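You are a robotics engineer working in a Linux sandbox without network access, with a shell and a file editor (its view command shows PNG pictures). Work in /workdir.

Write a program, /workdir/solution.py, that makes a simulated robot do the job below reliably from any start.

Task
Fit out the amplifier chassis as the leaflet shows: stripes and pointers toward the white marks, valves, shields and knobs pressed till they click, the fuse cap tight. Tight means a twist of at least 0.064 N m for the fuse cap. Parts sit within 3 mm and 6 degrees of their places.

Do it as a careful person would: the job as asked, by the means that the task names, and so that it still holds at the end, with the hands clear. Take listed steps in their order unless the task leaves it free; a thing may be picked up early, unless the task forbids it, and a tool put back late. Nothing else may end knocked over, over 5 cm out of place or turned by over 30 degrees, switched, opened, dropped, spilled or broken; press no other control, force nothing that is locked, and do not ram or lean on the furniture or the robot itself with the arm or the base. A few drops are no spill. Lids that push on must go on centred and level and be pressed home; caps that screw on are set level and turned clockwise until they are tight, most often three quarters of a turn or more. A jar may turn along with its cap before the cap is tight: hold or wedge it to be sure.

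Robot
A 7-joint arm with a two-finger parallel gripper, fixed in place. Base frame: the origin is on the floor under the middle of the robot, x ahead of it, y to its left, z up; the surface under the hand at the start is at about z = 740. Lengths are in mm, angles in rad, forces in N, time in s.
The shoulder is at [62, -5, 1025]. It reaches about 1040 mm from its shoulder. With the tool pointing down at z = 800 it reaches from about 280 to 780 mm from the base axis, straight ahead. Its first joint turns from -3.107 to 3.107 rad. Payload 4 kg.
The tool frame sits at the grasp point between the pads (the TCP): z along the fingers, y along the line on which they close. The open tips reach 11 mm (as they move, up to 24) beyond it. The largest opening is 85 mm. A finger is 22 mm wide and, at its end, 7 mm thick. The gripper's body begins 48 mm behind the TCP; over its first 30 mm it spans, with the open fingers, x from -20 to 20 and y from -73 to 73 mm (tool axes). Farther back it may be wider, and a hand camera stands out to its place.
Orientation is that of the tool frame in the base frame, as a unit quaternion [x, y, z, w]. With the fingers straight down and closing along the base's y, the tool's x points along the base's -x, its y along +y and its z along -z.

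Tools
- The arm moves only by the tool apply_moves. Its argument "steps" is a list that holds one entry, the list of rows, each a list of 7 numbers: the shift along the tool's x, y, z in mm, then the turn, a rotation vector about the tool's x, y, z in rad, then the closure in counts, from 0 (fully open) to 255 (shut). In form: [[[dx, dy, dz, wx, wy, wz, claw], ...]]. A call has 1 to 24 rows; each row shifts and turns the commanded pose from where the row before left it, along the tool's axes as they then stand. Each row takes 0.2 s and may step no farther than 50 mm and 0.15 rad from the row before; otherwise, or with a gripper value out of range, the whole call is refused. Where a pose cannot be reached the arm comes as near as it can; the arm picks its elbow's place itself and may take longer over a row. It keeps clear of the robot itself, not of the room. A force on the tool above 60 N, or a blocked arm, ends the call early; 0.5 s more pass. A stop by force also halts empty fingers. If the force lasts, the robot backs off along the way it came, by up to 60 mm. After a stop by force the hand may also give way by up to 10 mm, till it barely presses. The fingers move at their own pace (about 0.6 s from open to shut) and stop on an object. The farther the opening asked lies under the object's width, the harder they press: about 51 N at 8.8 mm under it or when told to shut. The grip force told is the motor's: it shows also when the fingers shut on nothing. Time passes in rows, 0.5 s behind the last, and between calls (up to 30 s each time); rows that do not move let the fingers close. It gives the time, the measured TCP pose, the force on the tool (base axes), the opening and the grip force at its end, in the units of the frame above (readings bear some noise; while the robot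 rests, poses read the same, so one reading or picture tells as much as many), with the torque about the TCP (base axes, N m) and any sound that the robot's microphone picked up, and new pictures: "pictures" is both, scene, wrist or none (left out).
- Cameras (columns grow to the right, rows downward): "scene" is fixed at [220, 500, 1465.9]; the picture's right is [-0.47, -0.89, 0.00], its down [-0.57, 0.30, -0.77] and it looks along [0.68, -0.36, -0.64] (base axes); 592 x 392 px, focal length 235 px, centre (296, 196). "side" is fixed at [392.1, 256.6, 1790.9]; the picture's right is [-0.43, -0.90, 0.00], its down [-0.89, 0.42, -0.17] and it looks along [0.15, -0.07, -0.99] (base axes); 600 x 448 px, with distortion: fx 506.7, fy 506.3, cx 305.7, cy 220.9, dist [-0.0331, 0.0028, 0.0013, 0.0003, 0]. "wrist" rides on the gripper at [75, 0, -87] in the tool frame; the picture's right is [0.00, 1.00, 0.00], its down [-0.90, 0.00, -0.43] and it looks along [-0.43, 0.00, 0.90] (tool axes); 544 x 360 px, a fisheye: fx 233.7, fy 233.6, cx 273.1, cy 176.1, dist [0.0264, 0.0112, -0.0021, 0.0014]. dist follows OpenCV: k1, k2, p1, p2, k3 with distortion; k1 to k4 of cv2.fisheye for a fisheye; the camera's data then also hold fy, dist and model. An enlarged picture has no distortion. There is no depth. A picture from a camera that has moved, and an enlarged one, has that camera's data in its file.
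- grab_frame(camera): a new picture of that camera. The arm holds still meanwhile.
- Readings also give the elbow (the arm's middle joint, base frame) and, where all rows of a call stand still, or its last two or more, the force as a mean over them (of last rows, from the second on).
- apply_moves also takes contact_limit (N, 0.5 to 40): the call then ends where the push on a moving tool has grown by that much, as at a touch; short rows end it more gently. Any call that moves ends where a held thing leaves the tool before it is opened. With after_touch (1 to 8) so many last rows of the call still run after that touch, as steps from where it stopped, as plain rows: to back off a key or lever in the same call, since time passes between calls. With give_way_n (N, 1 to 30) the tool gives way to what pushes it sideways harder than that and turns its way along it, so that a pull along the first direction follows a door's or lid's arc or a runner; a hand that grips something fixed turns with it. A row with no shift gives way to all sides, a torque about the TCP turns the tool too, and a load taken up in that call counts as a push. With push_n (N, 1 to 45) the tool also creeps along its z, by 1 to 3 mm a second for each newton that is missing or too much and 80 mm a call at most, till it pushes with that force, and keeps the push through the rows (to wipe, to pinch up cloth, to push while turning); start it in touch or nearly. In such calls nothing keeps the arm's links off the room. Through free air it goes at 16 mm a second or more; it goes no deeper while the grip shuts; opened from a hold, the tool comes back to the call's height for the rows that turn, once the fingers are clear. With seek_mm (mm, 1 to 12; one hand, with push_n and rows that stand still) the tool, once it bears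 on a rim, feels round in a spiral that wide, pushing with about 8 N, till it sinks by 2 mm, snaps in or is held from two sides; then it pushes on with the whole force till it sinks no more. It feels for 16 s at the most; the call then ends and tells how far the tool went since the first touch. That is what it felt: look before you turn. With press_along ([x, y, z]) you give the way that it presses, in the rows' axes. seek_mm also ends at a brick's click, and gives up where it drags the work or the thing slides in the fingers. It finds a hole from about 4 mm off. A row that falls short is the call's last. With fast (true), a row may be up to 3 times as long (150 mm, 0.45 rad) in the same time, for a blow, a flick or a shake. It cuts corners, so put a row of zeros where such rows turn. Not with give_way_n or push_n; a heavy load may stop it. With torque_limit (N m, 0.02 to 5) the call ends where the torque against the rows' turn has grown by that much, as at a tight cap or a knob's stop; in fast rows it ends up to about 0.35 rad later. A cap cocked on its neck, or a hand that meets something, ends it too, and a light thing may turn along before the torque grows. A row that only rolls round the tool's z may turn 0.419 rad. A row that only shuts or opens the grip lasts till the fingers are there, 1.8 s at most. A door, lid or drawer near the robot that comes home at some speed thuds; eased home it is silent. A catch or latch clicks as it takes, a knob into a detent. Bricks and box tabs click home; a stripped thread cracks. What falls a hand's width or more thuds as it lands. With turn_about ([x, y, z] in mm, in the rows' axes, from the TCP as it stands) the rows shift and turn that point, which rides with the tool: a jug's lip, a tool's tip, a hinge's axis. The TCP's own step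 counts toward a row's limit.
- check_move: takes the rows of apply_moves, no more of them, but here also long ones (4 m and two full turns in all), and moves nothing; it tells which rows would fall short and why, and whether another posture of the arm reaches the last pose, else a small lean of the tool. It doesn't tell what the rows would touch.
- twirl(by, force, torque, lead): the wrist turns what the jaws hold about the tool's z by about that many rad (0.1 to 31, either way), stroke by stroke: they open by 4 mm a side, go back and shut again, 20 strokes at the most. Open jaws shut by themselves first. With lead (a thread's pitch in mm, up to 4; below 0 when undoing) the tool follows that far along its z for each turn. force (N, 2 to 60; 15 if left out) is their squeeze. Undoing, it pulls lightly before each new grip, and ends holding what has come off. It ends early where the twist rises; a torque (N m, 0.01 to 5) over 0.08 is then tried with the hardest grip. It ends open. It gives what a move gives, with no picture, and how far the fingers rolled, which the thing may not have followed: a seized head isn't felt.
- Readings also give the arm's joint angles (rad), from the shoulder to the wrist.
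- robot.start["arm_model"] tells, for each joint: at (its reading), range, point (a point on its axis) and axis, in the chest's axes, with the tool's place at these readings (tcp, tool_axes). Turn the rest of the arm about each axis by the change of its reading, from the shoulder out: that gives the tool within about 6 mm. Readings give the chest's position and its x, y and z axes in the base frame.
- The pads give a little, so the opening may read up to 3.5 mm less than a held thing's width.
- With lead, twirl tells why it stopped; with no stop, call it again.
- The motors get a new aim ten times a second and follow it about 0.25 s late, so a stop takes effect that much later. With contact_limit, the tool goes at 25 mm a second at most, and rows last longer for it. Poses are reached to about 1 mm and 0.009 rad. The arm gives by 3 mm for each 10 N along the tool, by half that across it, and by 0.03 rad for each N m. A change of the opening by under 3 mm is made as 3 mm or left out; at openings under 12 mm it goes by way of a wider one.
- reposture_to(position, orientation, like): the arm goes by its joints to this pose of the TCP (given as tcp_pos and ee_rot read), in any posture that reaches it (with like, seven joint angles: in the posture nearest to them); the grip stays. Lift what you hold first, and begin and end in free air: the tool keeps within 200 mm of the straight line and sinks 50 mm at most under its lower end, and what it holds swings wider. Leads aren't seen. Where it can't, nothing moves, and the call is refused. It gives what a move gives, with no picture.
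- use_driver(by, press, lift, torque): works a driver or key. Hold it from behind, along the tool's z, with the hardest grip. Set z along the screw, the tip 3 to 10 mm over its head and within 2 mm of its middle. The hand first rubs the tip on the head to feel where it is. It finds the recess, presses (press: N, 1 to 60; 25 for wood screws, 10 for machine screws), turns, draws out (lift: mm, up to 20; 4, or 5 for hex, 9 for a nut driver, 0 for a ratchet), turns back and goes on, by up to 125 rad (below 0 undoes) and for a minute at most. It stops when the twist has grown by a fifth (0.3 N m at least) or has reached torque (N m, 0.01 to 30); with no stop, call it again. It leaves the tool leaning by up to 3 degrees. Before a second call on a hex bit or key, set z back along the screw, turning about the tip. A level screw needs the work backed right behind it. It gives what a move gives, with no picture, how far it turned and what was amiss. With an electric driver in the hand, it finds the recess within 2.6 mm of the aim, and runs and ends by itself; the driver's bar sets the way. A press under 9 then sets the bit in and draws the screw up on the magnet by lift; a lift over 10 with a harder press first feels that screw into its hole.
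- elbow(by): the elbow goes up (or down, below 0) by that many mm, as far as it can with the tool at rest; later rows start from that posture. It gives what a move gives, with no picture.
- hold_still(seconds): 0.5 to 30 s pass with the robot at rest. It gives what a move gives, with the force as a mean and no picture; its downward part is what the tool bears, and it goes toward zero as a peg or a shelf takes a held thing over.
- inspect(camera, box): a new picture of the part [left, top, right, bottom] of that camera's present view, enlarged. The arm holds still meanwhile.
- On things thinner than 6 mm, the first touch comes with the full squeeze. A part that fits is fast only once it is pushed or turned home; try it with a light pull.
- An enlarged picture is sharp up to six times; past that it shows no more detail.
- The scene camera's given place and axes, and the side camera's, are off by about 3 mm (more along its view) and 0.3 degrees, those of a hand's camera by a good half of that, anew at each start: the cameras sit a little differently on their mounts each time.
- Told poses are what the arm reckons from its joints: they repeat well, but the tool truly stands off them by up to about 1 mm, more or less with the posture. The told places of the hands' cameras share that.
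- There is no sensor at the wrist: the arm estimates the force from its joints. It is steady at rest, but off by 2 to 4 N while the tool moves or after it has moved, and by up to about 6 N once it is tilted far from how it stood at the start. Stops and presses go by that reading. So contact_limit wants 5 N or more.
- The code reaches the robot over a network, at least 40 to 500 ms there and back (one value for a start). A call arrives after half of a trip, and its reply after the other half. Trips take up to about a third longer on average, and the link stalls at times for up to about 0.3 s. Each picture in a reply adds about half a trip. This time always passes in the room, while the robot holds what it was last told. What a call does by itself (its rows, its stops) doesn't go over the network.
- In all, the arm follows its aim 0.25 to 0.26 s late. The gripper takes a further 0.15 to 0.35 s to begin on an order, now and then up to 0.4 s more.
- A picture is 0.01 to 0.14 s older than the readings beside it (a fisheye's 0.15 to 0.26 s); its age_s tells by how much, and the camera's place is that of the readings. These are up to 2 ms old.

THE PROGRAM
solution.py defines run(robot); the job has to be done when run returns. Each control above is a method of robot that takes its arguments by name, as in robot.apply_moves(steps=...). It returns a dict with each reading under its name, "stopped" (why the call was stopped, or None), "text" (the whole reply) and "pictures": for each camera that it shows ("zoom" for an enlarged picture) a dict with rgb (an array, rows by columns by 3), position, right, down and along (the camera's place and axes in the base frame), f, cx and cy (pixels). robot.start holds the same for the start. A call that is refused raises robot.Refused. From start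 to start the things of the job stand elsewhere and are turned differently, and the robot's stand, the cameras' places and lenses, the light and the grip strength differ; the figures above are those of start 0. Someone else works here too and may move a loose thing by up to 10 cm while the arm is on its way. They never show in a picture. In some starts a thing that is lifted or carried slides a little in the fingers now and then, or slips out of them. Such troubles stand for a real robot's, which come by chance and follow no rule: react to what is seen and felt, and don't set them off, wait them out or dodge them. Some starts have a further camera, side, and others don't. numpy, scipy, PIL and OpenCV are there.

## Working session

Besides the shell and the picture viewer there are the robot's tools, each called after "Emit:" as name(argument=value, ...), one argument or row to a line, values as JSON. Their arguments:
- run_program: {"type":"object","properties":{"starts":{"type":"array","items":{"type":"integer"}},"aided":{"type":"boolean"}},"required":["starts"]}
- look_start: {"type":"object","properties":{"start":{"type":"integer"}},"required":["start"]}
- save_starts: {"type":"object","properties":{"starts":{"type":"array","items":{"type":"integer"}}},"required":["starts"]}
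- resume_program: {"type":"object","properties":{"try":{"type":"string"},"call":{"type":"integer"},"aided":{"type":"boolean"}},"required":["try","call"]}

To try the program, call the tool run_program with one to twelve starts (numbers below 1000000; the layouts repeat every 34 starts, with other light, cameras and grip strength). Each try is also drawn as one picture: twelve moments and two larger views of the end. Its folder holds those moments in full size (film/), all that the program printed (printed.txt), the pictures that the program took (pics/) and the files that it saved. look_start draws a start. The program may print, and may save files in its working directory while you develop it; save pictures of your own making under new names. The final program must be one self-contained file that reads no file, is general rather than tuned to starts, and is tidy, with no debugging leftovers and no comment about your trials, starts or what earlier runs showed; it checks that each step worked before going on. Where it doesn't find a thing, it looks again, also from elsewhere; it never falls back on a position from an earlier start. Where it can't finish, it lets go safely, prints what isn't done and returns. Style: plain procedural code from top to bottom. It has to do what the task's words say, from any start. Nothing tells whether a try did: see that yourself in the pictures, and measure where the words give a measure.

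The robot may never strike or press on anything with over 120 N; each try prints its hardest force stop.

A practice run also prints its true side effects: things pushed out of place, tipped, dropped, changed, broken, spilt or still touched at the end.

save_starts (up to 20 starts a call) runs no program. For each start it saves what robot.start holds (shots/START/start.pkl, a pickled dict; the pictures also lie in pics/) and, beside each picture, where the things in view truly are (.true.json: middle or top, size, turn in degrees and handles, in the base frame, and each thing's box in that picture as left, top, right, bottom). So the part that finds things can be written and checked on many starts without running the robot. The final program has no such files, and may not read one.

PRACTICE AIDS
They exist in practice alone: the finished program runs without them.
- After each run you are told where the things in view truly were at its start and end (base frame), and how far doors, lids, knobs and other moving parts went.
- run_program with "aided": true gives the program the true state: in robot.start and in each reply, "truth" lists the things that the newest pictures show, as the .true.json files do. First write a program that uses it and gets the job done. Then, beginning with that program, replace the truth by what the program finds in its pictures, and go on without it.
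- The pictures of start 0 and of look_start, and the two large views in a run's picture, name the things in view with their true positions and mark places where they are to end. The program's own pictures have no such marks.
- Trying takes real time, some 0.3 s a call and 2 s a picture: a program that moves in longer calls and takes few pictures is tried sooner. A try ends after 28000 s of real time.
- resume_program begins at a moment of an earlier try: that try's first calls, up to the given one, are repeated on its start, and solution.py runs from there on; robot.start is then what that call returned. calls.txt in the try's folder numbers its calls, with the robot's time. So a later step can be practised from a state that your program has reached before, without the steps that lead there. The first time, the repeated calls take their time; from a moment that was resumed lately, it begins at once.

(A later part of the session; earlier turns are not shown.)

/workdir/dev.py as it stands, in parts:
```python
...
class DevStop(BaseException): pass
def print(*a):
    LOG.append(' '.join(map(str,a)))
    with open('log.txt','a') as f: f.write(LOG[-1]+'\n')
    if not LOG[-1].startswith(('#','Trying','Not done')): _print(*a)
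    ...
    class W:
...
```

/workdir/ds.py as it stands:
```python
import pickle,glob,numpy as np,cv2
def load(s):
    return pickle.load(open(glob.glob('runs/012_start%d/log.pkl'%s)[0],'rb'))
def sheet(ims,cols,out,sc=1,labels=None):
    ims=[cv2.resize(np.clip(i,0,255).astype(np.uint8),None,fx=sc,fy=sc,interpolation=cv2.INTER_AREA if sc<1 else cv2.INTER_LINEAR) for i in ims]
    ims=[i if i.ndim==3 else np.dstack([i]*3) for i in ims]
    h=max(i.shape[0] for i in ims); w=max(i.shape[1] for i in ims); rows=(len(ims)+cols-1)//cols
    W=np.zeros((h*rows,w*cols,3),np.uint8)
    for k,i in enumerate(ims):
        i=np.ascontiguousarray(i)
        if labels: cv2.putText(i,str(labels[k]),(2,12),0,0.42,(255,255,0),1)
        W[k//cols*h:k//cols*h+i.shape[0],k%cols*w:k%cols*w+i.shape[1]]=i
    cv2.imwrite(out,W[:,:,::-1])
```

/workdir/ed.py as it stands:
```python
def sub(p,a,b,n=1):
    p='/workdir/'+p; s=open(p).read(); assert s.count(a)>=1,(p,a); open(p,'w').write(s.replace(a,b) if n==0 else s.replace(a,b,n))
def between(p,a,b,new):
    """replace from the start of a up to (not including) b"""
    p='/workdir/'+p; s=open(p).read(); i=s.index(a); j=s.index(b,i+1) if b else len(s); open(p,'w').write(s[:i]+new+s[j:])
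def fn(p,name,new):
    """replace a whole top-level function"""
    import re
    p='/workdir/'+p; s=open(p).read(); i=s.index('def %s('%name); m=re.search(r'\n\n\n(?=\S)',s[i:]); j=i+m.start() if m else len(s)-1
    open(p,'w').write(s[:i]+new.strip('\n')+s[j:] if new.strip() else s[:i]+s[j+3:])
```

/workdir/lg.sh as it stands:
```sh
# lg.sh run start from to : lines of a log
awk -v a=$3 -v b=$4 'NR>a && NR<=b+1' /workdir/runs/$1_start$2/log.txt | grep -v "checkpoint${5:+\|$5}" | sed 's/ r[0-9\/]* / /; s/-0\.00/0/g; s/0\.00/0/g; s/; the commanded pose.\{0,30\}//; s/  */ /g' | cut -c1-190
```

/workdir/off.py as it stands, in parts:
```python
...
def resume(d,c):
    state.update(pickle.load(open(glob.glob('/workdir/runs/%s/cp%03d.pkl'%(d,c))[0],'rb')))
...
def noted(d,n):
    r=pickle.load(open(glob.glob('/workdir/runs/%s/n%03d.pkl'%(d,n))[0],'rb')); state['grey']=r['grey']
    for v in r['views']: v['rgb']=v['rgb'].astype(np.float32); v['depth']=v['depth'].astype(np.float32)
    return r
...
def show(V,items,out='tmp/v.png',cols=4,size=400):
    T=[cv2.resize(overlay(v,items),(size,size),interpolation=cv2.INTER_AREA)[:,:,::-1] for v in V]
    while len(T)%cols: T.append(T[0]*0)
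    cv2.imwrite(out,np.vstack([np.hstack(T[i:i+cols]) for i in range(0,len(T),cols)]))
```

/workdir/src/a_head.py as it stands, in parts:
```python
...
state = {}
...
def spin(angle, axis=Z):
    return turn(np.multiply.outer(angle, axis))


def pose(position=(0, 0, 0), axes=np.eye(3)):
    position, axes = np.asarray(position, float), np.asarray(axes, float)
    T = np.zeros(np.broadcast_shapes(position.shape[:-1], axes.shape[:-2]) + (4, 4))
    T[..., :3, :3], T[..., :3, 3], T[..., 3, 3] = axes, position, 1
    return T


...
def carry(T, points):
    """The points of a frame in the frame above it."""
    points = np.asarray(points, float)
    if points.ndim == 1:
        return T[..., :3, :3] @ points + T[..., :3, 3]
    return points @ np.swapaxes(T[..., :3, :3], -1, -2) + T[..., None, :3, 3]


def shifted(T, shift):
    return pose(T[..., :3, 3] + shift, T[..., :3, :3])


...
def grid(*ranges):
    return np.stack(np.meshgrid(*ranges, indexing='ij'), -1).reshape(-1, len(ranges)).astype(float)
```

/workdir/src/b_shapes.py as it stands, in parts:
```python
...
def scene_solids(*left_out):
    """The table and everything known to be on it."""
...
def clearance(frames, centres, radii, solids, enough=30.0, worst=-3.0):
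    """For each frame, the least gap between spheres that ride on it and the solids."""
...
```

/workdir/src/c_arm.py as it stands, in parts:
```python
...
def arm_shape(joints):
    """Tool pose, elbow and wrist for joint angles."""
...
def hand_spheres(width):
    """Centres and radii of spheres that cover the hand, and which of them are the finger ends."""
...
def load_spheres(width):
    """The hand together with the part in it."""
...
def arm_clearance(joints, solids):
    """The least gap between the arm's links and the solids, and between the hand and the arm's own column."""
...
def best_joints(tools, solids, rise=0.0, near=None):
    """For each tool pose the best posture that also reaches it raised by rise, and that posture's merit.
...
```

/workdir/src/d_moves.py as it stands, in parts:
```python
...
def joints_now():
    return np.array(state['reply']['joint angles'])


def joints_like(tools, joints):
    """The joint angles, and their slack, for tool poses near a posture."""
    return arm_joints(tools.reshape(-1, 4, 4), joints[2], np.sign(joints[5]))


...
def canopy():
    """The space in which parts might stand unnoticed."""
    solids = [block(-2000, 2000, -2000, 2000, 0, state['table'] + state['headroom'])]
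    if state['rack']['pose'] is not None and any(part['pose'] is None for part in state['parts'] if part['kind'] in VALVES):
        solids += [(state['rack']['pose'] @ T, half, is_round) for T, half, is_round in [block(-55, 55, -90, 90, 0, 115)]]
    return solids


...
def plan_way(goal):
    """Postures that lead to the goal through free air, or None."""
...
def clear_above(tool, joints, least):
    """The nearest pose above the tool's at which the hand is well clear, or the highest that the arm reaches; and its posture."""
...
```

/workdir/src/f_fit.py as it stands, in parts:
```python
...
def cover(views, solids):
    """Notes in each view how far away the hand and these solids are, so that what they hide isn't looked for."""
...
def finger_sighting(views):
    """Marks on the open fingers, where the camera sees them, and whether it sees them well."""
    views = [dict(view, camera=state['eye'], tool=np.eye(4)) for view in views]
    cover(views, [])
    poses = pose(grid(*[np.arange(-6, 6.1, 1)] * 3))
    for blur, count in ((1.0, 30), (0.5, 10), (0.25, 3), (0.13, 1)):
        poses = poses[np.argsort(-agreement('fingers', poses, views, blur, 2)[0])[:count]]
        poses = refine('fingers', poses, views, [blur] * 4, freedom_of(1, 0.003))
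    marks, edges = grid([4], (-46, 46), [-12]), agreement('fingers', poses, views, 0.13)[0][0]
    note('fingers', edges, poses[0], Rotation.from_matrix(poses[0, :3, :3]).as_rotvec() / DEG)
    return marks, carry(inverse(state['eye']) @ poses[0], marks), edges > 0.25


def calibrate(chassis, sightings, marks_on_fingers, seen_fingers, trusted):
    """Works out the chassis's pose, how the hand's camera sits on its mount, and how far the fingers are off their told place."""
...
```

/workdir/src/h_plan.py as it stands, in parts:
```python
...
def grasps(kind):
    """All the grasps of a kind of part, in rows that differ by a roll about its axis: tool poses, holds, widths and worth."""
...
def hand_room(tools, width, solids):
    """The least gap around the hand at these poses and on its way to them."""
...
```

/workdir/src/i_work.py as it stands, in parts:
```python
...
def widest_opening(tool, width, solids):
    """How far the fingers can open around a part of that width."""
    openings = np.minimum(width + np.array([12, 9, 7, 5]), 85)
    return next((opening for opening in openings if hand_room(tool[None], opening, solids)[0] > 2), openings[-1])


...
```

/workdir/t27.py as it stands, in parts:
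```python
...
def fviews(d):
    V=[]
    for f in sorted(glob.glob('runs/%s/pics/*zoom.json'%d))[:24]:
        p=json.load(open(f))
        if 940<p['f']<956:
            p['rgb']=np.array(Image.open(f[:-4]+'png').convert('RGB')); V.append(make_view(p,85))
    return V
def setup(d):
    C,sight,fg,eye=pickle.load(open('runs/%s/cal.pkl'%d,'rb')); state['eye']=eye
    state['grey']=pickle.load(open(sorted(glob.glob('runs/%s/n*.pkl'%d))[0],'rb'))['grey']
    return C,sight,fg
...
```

View /workdir/tmp/v.png

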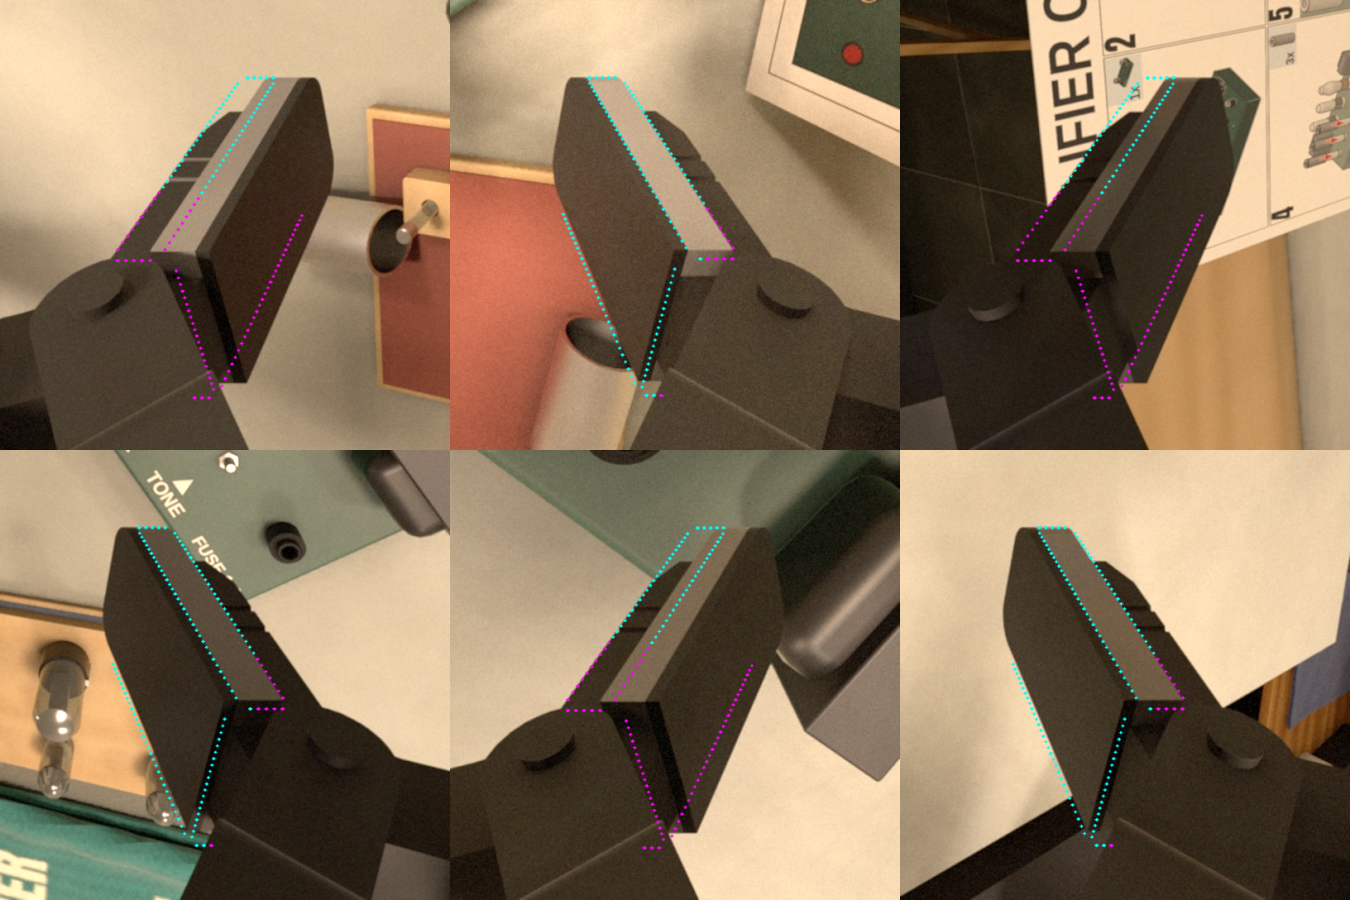

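```bash
cd /workdir; export OMP_NUM_THREADS=1 OPENBLAS_NUM_THREADS=1; python3 - <<'E'
exec(open('ed.py').read())
sub('src/f_fit.py',"""    views = [dict(view, camera=state['eye'], tool=np.eye(4)) for view in views]
    cover(views, [])
    poses = pose(grid(*[np.arange(-6, 6.1, 1)] * 3))
""","""    views = [dict(view, camera=state['eye'], tool=pose(-1000 * Z)) for view in views]
    cover(views, [])
    poses = pose(grid(*[np.arange(-9, 9.1, 1.2)] * 3))
""")
sub('src/f_fit.py',"edges > 0.25","edges > 0.42")
sub('src/f_fit.py',"((1.0, 30), (0.5, 10)","((1.0, 60), (0.5, 20)")
E
cat > t28.py <<'E'
exec(open('t27.py').read().split("if __name__")[0])
def note(*a): print(a[0],'%.2f'%a[1],a[2][:3,3],a[3],end=' ')
for d in sorted(glob.glob('runs/022_start*')):
    d=d[5:]; C,sight,fg=setup(d); V=fviews(d); t=time.time()
    fg=finger_sighting(V); ch=dict(pose=C); calibrate(ch,sight,*fg); print(d,len(V),state['eye_fix'][:3,3],state['hand_fix'],ch['pose'][2,3].round(1),'%.1fs'%(time.time()-t))
E
python3 t28.py
```

```text
fingers 0.60 [-0.86  1.82  0.75] [-0.03  0.07  0.07] 022_start171 3 [-1.76 -0.1  -0.57] [-0.7   0.34  0.06] 786.1 1.4s
fingers 0.61 [ 0.39  0.31 -3.9 ] [0.09 0.14 0.07] 022_start172 3 [ 0.15 -1.41  3.76] [-0.15  0.45 -0.08] 786.6 1.3s
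fingers 0.61 [ 1.32  1.23 -1.12] [0.05 0.07 0.1 ] 022_start175 3 [-0.91  0.26  1.7 ] [0.13 0.36 0.1 ] 786.3 1.3s
fingers 0.72 [-3.84 -1.24  4.41] [ 0.07 -0.01 -0.05] 022_start176 6 [ 0.91 -2.06 -5.22] [ 0.09 -0.35  0.4 ] 785.9 2.6s
fingers 0.66 [-1.45 -0.59  2.22] [ 0.04  0.08 -0.03] 022_start179 3 [ 1.11 -0.49 -2.  ] [-0.48  0.33  0.28] 786.2 1.3s
fingers nan [3.  0.6 0.6] [0. 0. 0.] 022_start181 0 [ 0.7  -0.35  2.86] [0. 0. 0.] 786.0 0.1s
fingers 0.68 [ 1.84  0.93 -1.73] [ 0.   -0.06 -0.03] 022_start183 6 [-0.7   0.6   2.39] [0.3  0.24 0.2 ] 786.2 2.5s
fingers 0.63 [-1.22  1.09  1.3 ] [-0.03  0.02 -0.05] 022_start184 3 [-0.37 -0.13 -1.21] [-0.67  0.69  0.14] 786.3 1.2s/workdir/src/f_fit.py:114: RuntimeWarning: invalid value encountered in divide
  along, across, colours, main = (np.maximum(good, 0) + 0.4 * doubt * (np.arange(4) > 1)[:, None]) / (seen + doubt)
```

```bash
cd /workdir; export OMP_NUM_THREADS=1 OPENBLAS_NUM_THREADS=1; ls runs/022_start176/cp* | tail -30 | tr '\n' ' '; ls runs/022_start171/cp* | tr '\n' ' '; sed -n 928,946p runs/022_start176/calls.txt | cut -c1-260; cat t26.py
```

```text
runs/022_start176/cp181.pkl runs/022_start176/cp269.pkl runs/022_start176/cp296.pkl runs/022_start176/cp308.pkl runs/022_start176/cp357.pkl runs/022_start176/cp403.pkl runs/022_start176/cp430.pkl runs/022_start176/cp465.pkl runs/022_start176/cp491.pkl runs/022_start176/cp520.pkl runs/022_start176/cp550.pkl runs/022_start176/cp586.pkl runs/022_start176/cp618.pkl runs/022_start176/cp646.pkl runs/022_start176/cp675.pkl runs/022_start176/cp721.pkl runs/022_start176/cp749.pkl runs/022_start176/cp758.pkl runs/022_start176/cp794.pkl runs/022_start176/cp810.pkl runs/022_start176/cp842.pkl runs/022_start176/cp868.pkl runs/022_start176/cp890.pkl runs/022_start176/cp911.pkl runs/022_start176/cp943.pkl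 runs/022_start176/cp954.pkl runs/022_start176/cp965.pkl runs/022_start176/cp976.pkl runs/022_start176/cp987.pkl runs/022_start176/cp998.pkl runs/022_start171/cp1004.pkl runs/022_start171/cp154.pkl runs/022_start171/cp182.pkl runs/022_start171/cp210.pkl runs/022_start171/cp238.pkl runs/022_start171/cp265.pkl runs/022_start171/cp274.pkl runs/022_start171/cp301.pkl runs/022_start171/cp330.pkl runs/022_start171/cp340.pkl runs/022_start171/cp348.pkl runs/022_start171/cp356.pkl runs/022_start171/cp382.pkl runs/022_start171/cp412.pkl runs/022_start171/cp442.pkl runs/022_start171/cp487.pkl runs/022_start171/cp515.pkl runs/022_start171/cp547.pkl runs/022_start171/cp580.pkl runs/022_start171/cp588.pkl runs/022_start171/cp616.pkl runs/022_start171/cp665.pkl runs/022_start171/cp682.pkl runs/022_start171/cp701.pkl runs/022_start171/cp765.pkl runs/022_start171/cp793.pkl runs/022_start171/cp822.pkl runs/022_start171/cp834.pkl runs/022_start171/cp859.pkl runs/022_start171/cp888.pkl runs/022_start171/cp931.pkl runs/022_start171/cp960.pkl 928 1789.7 s reposture_to
929 1795.0 s reposture_to
930 1801.3 s reposture_to
931 1805.3 s reposture_to
932 1809.0 s reposture_to
933 1815.8 s reposture_to
934 1820.1 s reposture_to
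935 1823.6 s reposture_to
936 1824.5 s apply_moves
937 1834.0 s apply_moves
938 1840.8 s reposture_to
939 1844.9 s reposture_to
940 1848.5 s reposture_to
941 1855.3 s reposture_to
942 1859.4 s reposture_to
943 1862.9 s reposture_to
944 1869.7 s reposture_to
945 1873.9 s reposture_to
946 1877.6 s reposture_to
exec(open('off.py').read())
import resource
R2=pickle.load(open('tmp/cal3.pkl','rb'))
resume('020_start153',122); state['hand_fix']=np.zeros(3)
r=noted('020_start153',38)
for v in r['views']: v['camera']=v['told']@R2[153]['FN']
seat=[s for s in state['seats'] if s['kind']=='fuse'][0]; part=seat['part']
P,m=close_fit(part,r['views']); print(m,(inverse(seat_pose(seat))@P)[:3,3],P[:3,2])
# negative: a shaft instead of the fuse
part['pose']=state['chassis']['pose']@pose([90,-35,-12]); P,m=close_fit(part,r['views']); print('shaft',m)
resume('020_start153',768)
for part in state['parts']:
    if part['kind']=='knob' and part['seat'] is None:
        for k in range(2):
            pl=plan_move(part,[s for s in state['seats'] if not s['done']],True); T=grasps('knob')['tool'][pl[1]]; print(pl[0],T[:3,3],T[:3,2],grasps('knob')['hold'][pl[1][1]]); part['mishaps']+=1
for d,c in (('020_start143',None),('020_start139',None)):
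    c=int(sorted(glob.glob('runs/%s/cp*.pkl'%d))[0][-7:-4]); resume(d,c)
    for part in state['parts']:
        if part['kind'] in STRIPED and part['pose'] is not None:
            pl=plan_move(part,state['seats'],True) or plan_move(part,state['seats'],False)
            if pl: T=grasps(part['kind'])['tool'][pl[1]]; print(part['kind'],round(pl[0],2),T[:3,3],T[:3,2],'cam',unit(carry(T,state['eye'][:3,3])[:2]),pl[3] and pl[3]['at'])
print(resource.getrusage(0).ru_maxrss//1024)
V,_=start_views(3); state['grey']=table_grey(V); cover(V,[]); state['things']=[]; print(find_fixture('chassis',V,600*X,600)[1],resource.getrusage(0).ru_maxrss//1024)
```

```bash
cd /workdir; export OMP_NUM_THREADS=1 OPENBLAS_NUM_THREADS=1; cat > t29.py <<'E'
exec(open('off.py').read())
def diag(d,c,kind,g):
    resume(d,c)
    home=pose(state['shoulder']+480*X+30*Z,spin(np.pi,X))
    q0=best_joints(state['tool'][None],scene_solids())[0][0]
    state['reply']={'joint angles':q0,'gripper_width':40}
    for part in state['parts']:
        if part['kind']==kind and part['seat'] is None and part['pose'] is not None:
            tool=part['pose']@grasps(kind)['tool'][g]; w=grasps(kind)['width'][g[1]]
            state['opening']=widest_opening(tool,w,scene_solids(part)); state['reply']['gripper_width']=state['opening']
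            print(d,'tool',tool[:3,3],tool[:3,2],'cam x',tool[:3,0],'open',state['opening'],'room',hand_room(tool[None],state['opening'],scene_solids(part)))
            j,e=best_joints(tool[None],scene_solids(),30,joints_now()); print('joints',j,e)
            if not np.isfinite(e[0]): continue
            near=tool@pose(-40*Z)
            tools=shifted(near,np.arange(0,130,10)[:,None]*Z); P,sl=joints_like(tools,j[0]); print('slack',sl); print('gaps',clearance(tools,*load_spheres(state['opening']),scene_solids()))
            T,q=clear_above(near,j[0],0); print(T[:3,3],q, 'ik err',np.linalg.norm(arm_shape(q)[0][0][:3,3]-T[:3,3]))
            print('arm',arm_clearance(q[None],scene_solids()),'canopy',clearance(T[None],*load_spheres(state['opening']),canopy()),arm_clearance(q[None],canopy()))
            r=plan_way(q); print('route',None if r is None else np.array(r))
diag('022_start176',943,'knob',(0,486))
diag('022_start171',340,'preamp',(0,113))
E
python3 t29.py
```

```text
022_start176 tool [ 658.78 -179.6   765.43] [-0.17  0.43 -0.89] cam x [ 0.36 -0.81 -0.46] open 42.5 room [2.84]
joints [[-0.45  1.39  0.    0.38 -0.32  1.73 -0.7 ]] [-0.98]
slack [-0.2 -0.2 -0.2 -0.2 -0.2 -0.2 -0.2 -0.2 -0.2 -0.2 -0.2 -0.2 -0.2]
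gaps [30. 30. 30. 30. 30. 30. 30. 30. 30. 30. 30. 30. 30.]
[ 665.59 -196.72  800.93] [-0.46  1.5   0.    0.   -0.34  1.99 -0.77] ik err 2.584383180522721
arm [161.62] canopy [-30.65] [171.05]
route [[-0.45  0.42  0.    1.29 -0.    1.43 -0.86]
 [-0.46  1.5   0.    0.   -0.34  1.99 -0.77]]
022_start171 tool [539.52 371.93 771.34] [-0.5   0.12 -0.86] cam x [-0.86 -0.01  0.51] open 32.8 room [4.36]
joints [[ 0.49  1.37  0.    0.43 -0.35  1.76  2.64]] [-0.72]
slack [-0.2 -0.2 -0.2 -0.2 -0.2 -0.2 -0.2 -0.2 -0.2 -0.2 -0.2 -0.2 -0.2]
gaps [23.22 26.22 30.   30.   30.   30.   30.   30.   30.   30.   30.   30.   30.  ]
[559.66 367.26 815.58] [ 0.47  1.5   0.    0.   -0.38  2.05  2.54] ik err 1.2332470008593543
arm [112.46] canopy [-14.44] [170.49]
route [[ 0.48  0.41  0.    1.31 -0.    1.42  2.66]
 [ 0.47  1.5   0.    0.   -0.38  2.05  2.54]]
```

```bash
cd /workdir; sh lg.sh 022 179 146 182 'still' ; echo; sh lg.sh 022 172 155 182 'still'
```

```text
#146 c384 t699 lean 28 [-0.1 -0.2 -7.2] [-1.2, -3.3, 13.7] snap
#147 c385 t700 height True <0.9 -0.4 0.0 z(0 0 1.00) yaw-0.1>
#150 c388 t704 plan shield 0.64 23,58 <3.6 13.5 34.7 z(-0.13 -0.48 -0.87) yaw75.0> -24,-35
#152 c400 t730 gripped shield 27.60 27.40
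#153 c405 t743 grip shield [0.46 0.49 0.49] 0 66.47 <0.0 0.6 -0.8 z(0 0 1.00) yaw-0.0> <575.1 218.6 875.0 z(0.01 0 1.00) yaw164.9>
#154 c406 t743 chassis [0.42] [0.44] [-0.01 -0.07 0.05] <610.5 195.0 786.3 z(0 0 1.00) yaw-90.0>
#155 c410 t749 poised [-0.52 -0.36 16.98]
#156 c411 t751 touched 0.11 [ 0.04 -0.03]
#157 c412 t752 lean 12 [ 0.1 0. -0.2] [-2.7, -0.3, 10.6] 
#158 c413 t754 lean 20 [-0. 0.1 -0.39] [-3.2, -1.3, 16.6] 
#159 c414 t755 lean 28 [ 0.4 0.4 -0.69] [-2.8, -0.9, 20.6] 
#160 c415 t756 lean 36 [ 0.5 0.8 -2.39] [-3.8, -1.2, 23.9] 
#161 c416 t757 lean 36 [ 0.5 0.9 -3.29] [-2.9, -2.1, 25.2] 
#162 c417 t758 lean 44 [ 0.5 1.3 -6.79] [-4.0, -0.6, 27.1] 
#163 c419 t759 grip shield [0.08 0.36 0.33] 1 64.38 <-0.3 -1.2 5.3 z(0.02 0.07 1.00) yaw-0.0> <576.8 221.5 785.5 z(-0.04 -0.07 1.00) yaw164.9>
#164 c419 t759 height False <-2.6 1.1 -0.9 z(0.07 -0.04 1.00) yaw-104.9>
#165 c421 t761 grip shield [0.46 0.54 0.53] 1 80.58 <1.2 4.5 -0.0 z(-0.07 -0.27 0.96) yaw-0.6> <573.2 217.4 872.0 z(0.11 0.18 0.98) yaw164.7>
#166 c422 t761 chassis [0.41] [0.43] [ 0.28 -0.62 -0.03] <610.0 194.7 786.2 z(0 0 1.00) yaw-90.0>
#167 c426 t768 poised [-0.49 0.51 18.65]
#168 c427 t770 touched 7.25 [-0.61 1.02]
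#169 c428 t777 sought -0.67 stopped in row 1: it sank and bears again, or is held from two sides
#170 c431 t780 lean 12 [ 0.1 0.1 -0.7] [-0.4, 0.8, 11.2] 
#171 c432 t782 lean 20 [ 0.4 0.4 -1.2] [-1.1, 0.2, 16.5] 
#172 c433 t783 lean 28 [ 0.5 0.2 -1.8] [-1.9, -2.1, 24.3] 
#173 c434 t783 STOP apply_moves stopped in row 3: the force on the tool passed its limit at 60 N (the readings are from af [567.4 204.6 811. ] [0. 1.2 1.5] [-0.51 0.99 -0.87 1.99 1.79 0.03 2
#174 c435 t784 grip shield [0.35 0.45 0.44] 1 81.47 <-0.2 -0.2 2.4 z(0 0 1.00) yaw-0.0> <575.8 219.7 786.1 z(0 -0.01 1.00) yaw165.4>
#175 c435 t784 height False <-1.0 0.9 -0.1 z(0.01 -0.01 1.00) yaw-104.6>
#177 c446 t804 examine shield 0.43 <576.1 218.5 786.2 z(-0.01 0 1.00) yaw13.8>
#178 c446 t804 ends 0.49 [0.86 0.84 0.87 0. 0. 0. ] [ 0.8 0.62 0.8 -0. -0. -0. ]
#179 c446 t804 sits <0.5 0.5 -0.1 z(0 -0.01 1.00) yaw103.8>
#180 c452 t815 lean 12 [-0.3 -0.19 -0.2 ] [-0.2, 0.9, 7.7] 
#181 c453 t816 lean 20 [-0.2 -0.2 -0.2] [0.4, 1.4, 13.4] 
#182 c454 t818 lean 28 [-0.2 0.21 -0.31] [-0.3, 1.4, 19.4] 

#155 c422 t802 lean 28 [ 0.4 0. -1. ] [0.1, 5.0, 25.0] 
#156 c423 t803 lean 36 [ 0.4 0.1 -2.3] [1.7, 3.5, 30.7] 
#157 c424 t804 lean 44 [ 0.2 0.4 -3.2] [1.5, 2.7, 36.2] snap
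#158 c425 t805 height True <-0.6 0.8 -2.4 z(0 -0.01 1.00) yaw-75.3>
#160 c428 t809 plan shield -0.26 6,111 <-21.7 0.0 41.0 z(0.87 0 -0.50) yaw180.0> -80,-35
#162 c440 t833 gripped shield 27.00 27.40
#163 c447 t854 grip shield [0.34 0.45 0.38] 0 89.94 <-0.5 0.1 0.2 z(0 0 1.00) yaw0.0> <529.3 -351.7 876.0 z(0 0.01 1.00) yaw-59.7>
#164 c448 t854 chassis [0.29] [0.29] [-0.62 -0.22 -0. ] <498.5 -433.7 786.6 z(0 0 1.00) yaw-134.9>
#165 c452 t860 poised [-0.08 -0.52 17.79]
#166 c453 t862 touched 0.38 [ 0.82 -1.04]
#167 c454 t863 lean 12 [ 0. 0.2 -0.2] [2.2, 3.1, 15.9] 
#168 c455 t864 lean 20 [ 0.1 0.3 -0.3] [2.9, 3.1, 21.4] 
#169 c456 t866 lean 28 [ 0.1 0.3 -0.5] [2.6, 3.2, 27.0] 
#170 c457 t867 lean 36 [ 0.3 0.1 -2.8] [2.7, 2.2, 30.9] 
#171 c458 t868 lean 36 [ 0.3 0.3 -5.2] [2.8, 3.0, 29.4] 
#172 c459 t869 lean 36 [ 0.3 0.7 -8.3] [2.2, 3.3, 29.7] 
#173 c461 t870 grip shield [0.28 0.55 0.54] 1 83.17 <5.2 0.2 8.9 z(-0.18 0 0.98) yaw0.0> <533.5 -356.7 788.0 z(-0.09 0.17 0.98) yaw-59.7>
#174 c461 t870 height False <0.7 6.3 1.5 z(-0.05 -0.18 0.98) yaw75.1>
#175 c463 t872 grip shield [0.29 0.45 0.43] 1 82.19 <-10.1 -0.1 0.4 z(0.26 0 0.97) yaw0.0> <528.2 -348.2 873.8 z(0.05 -0.07 1.00) yaw-59.9>
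#176 c464 t872 chassis [0.26] [0.3] [-0.46 -0.63 -0.05] <498.1 -433.5 786.5 z(0 0 1.00) yaw-135.0>
#177 c468 t878 poised [-0.29 0.63 16.71]
#178 c469 t880 touched 6.95 [-0.42 0.34]
#179 c470 t888 sought -0.04 stopped in row 1: it sank and bears again, or is held from two sides
#180 c473 t892 lean 12 [ 0. -0. -1.9] [2.9, -0.2, 8.6] 
#181 c474 t893 lean 12 [ 0. 0.1 -2.3] [1.2, 0.8, 11.4] 
#182 c475 t894 lean 20 [ 0. 0.3 -2.7] [1.0, 3.6, 19.0] 
```

```bash
cd /workdir; sh lg.sh 022 171 218 236 'still' ; echo; sh lg.sh 022 184 268 312 'lean'
```

```text
#218 c547 t1111 plan fuse 1.19 1,35 <-0.2 0.9 50.6 z(0.07 -0.25 -0.97) yaw105.0> 143,-35
#220 c559 t1134 gripped fuse 6.50 6.30
#221 c565 t1152 grip fuse [0.22 0.2 0.2 ] 0 42.50 <0.7 -0.7 0.7 z(0 0 1.00) yaw0.0> <467.5 313.6 838.5 z(0 -0.01 1.00) yaw139.1>
#222 c566 t1152 chassis [0.43] [0.23] [-0.42 0.75 -0.03] <551.4 190.7 786.0 z(0 0 1.00) yaw139.1>
#223 c570 t1157 poised [ 0.66 0.64 22.11]
#224 c571 t1158 touched 21.60 [-0.22 -0.01]
#225 c572 t1159 lean 12 [-1.6 -0.9 -5.6] [1.6, -0.2, 2.8] 
#226 c573 t1160 lean 12 [ -1.6 -0.8 -10.8] [0.7, -0.5, 2.0] 
#227 c574 t1162 lean 12 [ -1.6 -1.4 -16.2] [1.9, 1.2, 2.7] 
#228 c575 t1163 lean 12 [ -1.8 -0.8 -21.6] [0.8, -0.5, 3.2] 
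#229 c577 t1164 grip fuse [0.13 0.22 0.26] 0 42.72 <0.2 -0.2 0.3 z(0 0 1.00) yaw0.0> <466.4 310.5 788.4 z(0 0 1.00) yaw138.9>
#230 c577 t1164 height False <0.1 1.2 -0.1 z(0 0 1.00) yaw0.0>
#232 c588 t1182 examine fuse 0.42 <466.5 310.9 785.2 z(0 0.02 1.00) yaw139.2>
#233 c588 t1182 sits <-0.5 0.5 -3.0 z(0.02 -0.01 1.00) yaw0.1>
#236 c588 t1182 plan cap 1.43 9,301 <23.2 -1.1 9.0 z(-0.97 -0.26 0) yaw105.0> None

#268 c691 t1363 grip knob [0.39 0.4 0.4 ] 0 48.65 <0.0 0.0 0.0 z(0 0 1.00) yaw-0.0> <568.1 -101.8 828.3 z(0 0 1.00) yaw-89.7>
#269 c692 t1363 chassis [0.28] [0.2] [-0.43 0.63 0. ] <601.3 -12.7 786.3 z(0 0 1.00) yaw-89.6>
#270 c695 t1367 poised [ 0.44 -0.06 16.14]
#271 c696 t1369 touched 12.74 [-0.16 0.11]
#272 c697 t1374 sought 2.14 stopped in row 1: it sank and bears again, or is held from two sides
#277 c704 t1383 height True <2.4 -2.2 0.9 z(0 0 1.00) yaw-0.2>
#279 c707 t1387 plan knob -2.10 0,506 <16.9 -3.4 29.0 z(-0.50 0 -0.87) yaw0.0> None
#280 c713 t1413 still there knob 0.70 0.43 <472.0 -320.4 749.7 z(-0.93 0.31 -0.21) yaw157.9>
#281 c716 t1418 met [ 1.5 1.01 -7.06] [-0.4, -1.7, -0.3]
#282 c727 t1439 examine knob 0.35 <471.9 -320.6 749.3 z(-0.93 0.31 -0.21) yaw158.6>
Trying again: the hand met something on its way to the knob.
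#285 c728 t1441 plan knob -2.65 0,506 <16.9 -3.4 29.0 z(-0.50 0 -0.87) yaw0.0> None
#286 c732 t1457 still there knob 0.69 0.55 <472.0 -320.2 749.7 z(-0.93 0.31 -0.21) yaw158.6>
#287 c735 t1462 met [ 1.79 -0.74 -5.52] [-1.0, 0.3, 1.5]
#288 c746 t1484 examine knob 0.40 <472.3 -320.9 749.0 z(-0.93 0.31 -0.20) yaw161.1>
Trying again: the hand met something on its way to the knob.
#291 c747 t1487 plan knob -2.63 0,506 <16.9 -3.4 29.0 z(-0.50 0 -0.87) yaw0.0> None
#292 c753 t1512 still there knob 0.69 0.54 <472.3 -320.7 749.5 z(-0.93 0.31 -0.20) yaw160.9>
#293 c756 t1516 met [ 0.68 0.55 -6.77] [-1.0, 1.4, 0.5]
#294 c767 t1537 examine knob 0.33 <472.1 -320.6 749.2 z(-0.93 0.32 -0.20) yaw158.8>
Trying again: the hand met something on its way to the knob.
#297 c768 t1539 plan knob -3.28 0,506 <16.9 -3.4 29.0 z(-0.50 0 -0.87) yaw0.0> None
#298 c772 t1557 still there knob 0.68 0.35 <472.0 -320.4 749.4 z(-0.93 0.31 -0.20) yaw158.5>
#299 c775 t1561 met [ 0.73 -0.59 -7. ] [-1.7, 0.7, -0.2]
#300 c786 t1584 examine knob 0.37 <471.9 -320.8 749.2 z(-0.92 0.32 -0.21) yaw157.6>
Trying again: the hand met something on its way to the knob.
#303 c787 t1586 plan knob -5.38 0,506 <16.9 -3.4 29.0 z(-0.50 0 -0.87) yaw0.0> None
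#304 c793 t1611 still there knob 0.67 0.57 <472.1 -320.8 749.7 z(-0.92 0.32 -0.21) yaw157.3>
#305 c795 t1614 met [ 0.69 -1.05 -9.85] [-0.2, 0.4, 0.5]
#306 c806 t1635 examine knob 0.33 <472.2 -321.0 749.7 z(-0.93 0.31 -0.20) yaw158.8>
Trying again: the hand met something on its way to the knob.
#309 c807 t1638 plan knob -2.38 0,498 <20.0 -3.4 25.3 z(-0.71 0 -0.71) yaw0.0> None
#310 c813 t1662 still there knob 0.63 1.21 <471.9 -319.9 749.6 z(-0.93 0.31 -0.21) yaw158.4>
#311 c819 t1669 gripped knob 30.80 30.50
#312 c822 t1674 STOP reposture_to the held thing left the tool.7 -472.4 944.8] [-0.4 1. -0.1] [-1.45 0.33 -0.34 2.09 0.55 0.12 -0.83]
```

```bash
cd /workdir; export OMP_NUM_THREADS=1 OPENBLAS_NUM_THREADS=1; cat > t30.py <<'E'
exec(open('off.py').read())
resume('022_start184',728)
for part in state['parts']:
    if part['kind']=='knob' and part['seat'] is None:
      for g in ((0,506),(0,498)):
        tool=part['pose']@grasps('knob')['tool'][g]; print(tool[:3,3],tool[:3,:3].T)
        j,e=best_joints(tool[None],scene_solids(),30); print(j,e, joints_like(tool@pose(-40*Z),j[0]))
        c,r,end=hand_spheres(42.5); W=carry(tool,c); print('lowest',(W[:,2]-r).min(),c[np.argmin(W[:,2]-r)])
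print(state['board']['pose'][:3,3],state['table'],[ (c['pose'][:3,3],c['solids'][0][1]) for c in state['cloths']])
r=noted('022_start184',282); r2=noted('022_start184',280); show(r['views']+r2['views'],[])
E
python3 t30.py; sed -n 712,720p runs/022_start184/calls.txt; grep -h " met " runs/02[0-2]_*/log.txt | cut -c1-100 | head -20;  grep -h "put down" runs/022_*/log.txt | cut -c1-100 | head
```

```text
[ 440.7  -313.41  759.93] [[ 0.3  -0.09  0.95]
 [-0.32 -0.95  0.01]
 [ 0.9  -0.31 -0.31]]
[[-1.13  1.34  0.    2.37 -2.39  1.66 -2.73]] [-0.76] (array([[-1.26,  1.35,  0.  ,  2.46, -2.27,  1.68, -2.61]]), array([0.07]))
lowest 742.3831328858711 [-10.5  -27.75  21.86]
[ 443.59 -314.35  763.8 ] [[ 0.52 -0.17  0.84]
 [-0.32 -0.95  0.01]
 [ 0.79 -0.27 -0.55]]
[[-1.03  1.06  0.    2.4   0.6  -1.25  0.22]] [-0.8] (array([[-1.11,  1.01,  0.  ,  2.5 ,  0.66, -1.27,  0.28]]), array([0.03]))
lowest 742.2922455464851 [-10.5  -27.75  21.86]
[ 605.72 -290.57  739.21] 739.2828598601958 [(array([615.28, 507.64, 739.28]), array([175. , 140. ,  16.5]))]
712 1420.0 s apply_moves
713 1420.8 s apply_moves
714 1422.2 s reposture_to
715 1426.3 s reposture_to
716 1426.4 s inspect
717 1430.5 s reposture_to
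718 1434.4 s reposture_to
719 1434.5 s inspect
720 1438.7 s reposture_to
#157 c451 t1003 r1025/121 met [  1.51  -0.57 -20.88] [0.9, 2.3, 3.3]
Trying again: the hand met something on its way to the preamp.
#184 c525 t1202 r1183/145 met [  1.65   0.14 -25.56] [1.8, 1.8, 1.5]
Trying again: the hand met something on its way to the preamp.
#281 c716 t1418 r1458/186 met [ 1.5   1.01 -7.06] [-0.4, -1.7, -0.3]
Trying again: the hand met something on its way to the knob.
#287 c735 t1462 r1494/197 met [ 1.79 -0.74 -5.52] [-1.0, 0.3, 1.5]
Trying again: the hand met something on its way to the knob.
#293 c756 t1516 r1534/208 met [ 0.68  0.55 -6.77] [-1.0, 1.4, 0.5]
Trying again: the hand met something on its way to the knob.
#299 c775 t1561 r1571/220 met [ 0.73 -0.59 -7.  ] [-1.7, 0.7, -0.2]
Trying again: the hand met something on its way to the knob.
#305 c795 t1614 r1610/231 met [ 0.69 -1.05 -9.85] [-0.2, 0.4, 0.5]
Trying again: the hand met something on its way to the knob.
#79 c228 t489 r452/64 put down 1.27 [1.0, -0.2, 1.9]
#166 c430 t910 r829/93 put down 1.78 [1.9, 1.3, 2.5]
#197 c505 t1039 r989/104 put down 1.18 [1.5, 1.9, 0.7]
#240 c605 t1225 r1178/126 put down 0.92 [1.1, -0.2, 2.5]
#362 c921 t1957 r1895/251 put down 0.40 [0.3, -1.3, 3.2]
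#369 c950 t2018 r1946/262 put down 0.91 [0.2, 0.0, 2.0]
#120 c322 t620 r593/84 put down -0.05 [-0.7, 0.4, 0.3]
#202 c522 t979 r999/124 put down -0.10 [0.3, 1.6, 0.2]
#251 c647 t1214 r1218/153 put down -5.96 [0.1, -1.2, 1.1]
#299 c792 t1534 r1519/193 put down -0.54 [0.3, 0.3, 1.2]
```

View /workdir/tmp/v.png

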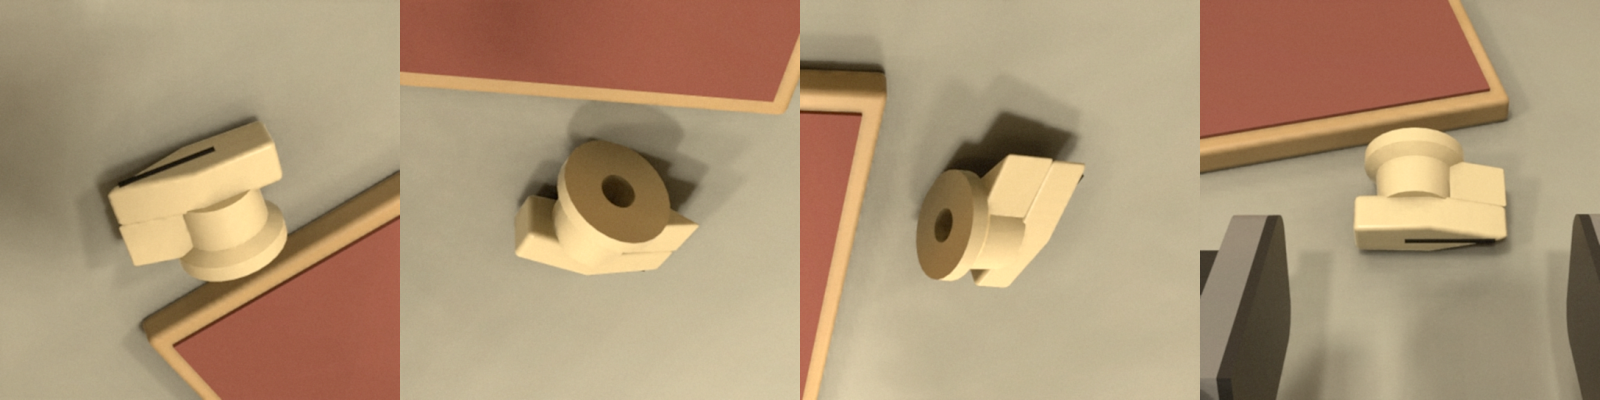

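```bash
cd /workdir; for s in 171 172 175 176 179 181 183 184; do grep -A3 "grip fuse" runs/022_start$s/log.txt | grep "poised\|touched" | cut -c1-90 | tr '\n' ' '; echo; done; grep -n "^ENTRY" src_bak_022/h_plan.py; grep -h "poised" runs/022_*/log.txt | awk '{gsub(/[][]/," "); print $(NF-2),$(NF-1),$NF}' | python3 -c "
import sys,numpy as np
a=np.loadtxt(sys.stdin); print(len(a), np.percentile(np.hypot(a[:,0],a[:,1]),[25,50,75,90,100])); print(np.sort(a[:,2]).round(1))"
```

```text
#223 c570 t1157 r1108/110 poised [ 0.66  0.64 22.11] #224 c571 t1158 r1110/110 touched 21.60 [-0.22 -0.01] 
#238 c613 t1149 r1156/139 poised [-0.73 -0.14 16.88] #239 c614 t1151 r1158/139 touched 0.18 [ 0.08 -0.15] 
#301 c743 t1472 r1399/165 poised [ 0.08 -0.03 17.22] #302 c744 t1475 r1402/165 touched -0.48 [-0.33  0.07] 
#295 c743 t1364 r1335/139 poised [ 0.54 -0.09 16.86] #296 c744 t1366 r1338/139 touched 0.86 [ 0.74 -0.27] 
#230 c571 t1015 r1069/118 poised [ 0.5  -0.45 16.61] #231 c572 t1017 r1073/118 touched 0.81 [ 0.1  -0.05] 
#198 c545 t1021 r979/98 poised [-0.46  0.34 15.96] #199 c546 t1023 r983/98 touched 1.06 [0.56 0.31] 
#218 c562 t1251 r1183/107 poised [-0.35 -0.78 16.54] #219 c563 t1254 r1186/107 touched 0.14 [ 0.23 -0.31] 
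#222 c585 t1127 r1160/161 poised [-0.03 -1.14 16.86] #223 c586 t1129 r1163/161 touched 0.97 [-0.43 -1.55] 
247:ENTRY = dict(rectifier=12, power=12, preamp=8, shield=61, fuse=18, cap=11, knob=14)
131 [0.29299265 0.47127487 0.68977228 0.91394748 1.45206749]
[ 9.6  9.7 10.5 10.6 10.8 10.8 10.8 10.8 10.9 10.9 10.9 10.9 11.  11.1
 11.1 11.1 11.1 11.1 11.2 11.2 11.2 11.2 11.4 11.5 11.5 11.5 13.3 13.7
 13.7 14.1 14.1 14.1 14.1 14.1 14.2 14.2 14.3 14.3 14.4 14.5 14.5 14.6
 14.7 14.7 14.7 14.7 14.7 14.8 14.8 14.8 14.8 14.8 14.9 14.9 14.9 15.
 15.  15.  15.  15.1 15.1 15.1 15.3 15.3 15.3 15.4 15.4 15.4 15.4 15.5
 15.5 15.5 15.6 15.8 15.8 15.8 15.9 16.  16.  16.1 16.1 16.3 16.3 16.3
 16.4 16.5 16.6 16.6 16.7 16.7 16.7 16.7 16.7 16.7 16.8 16.8 16.9 16.9
 16.9 16.9 16.9 16.9 17.  17.  17.  17.  17.  17.  17.1 17.1 17.1 17.1
 17.1 17.1 17.1 17.2 17.2 17.3 17.3 17.3 17.4 17.4 17.4 17.5 17.5 17.6
 17.8 17.8 17.8 18.6 22.1]
```

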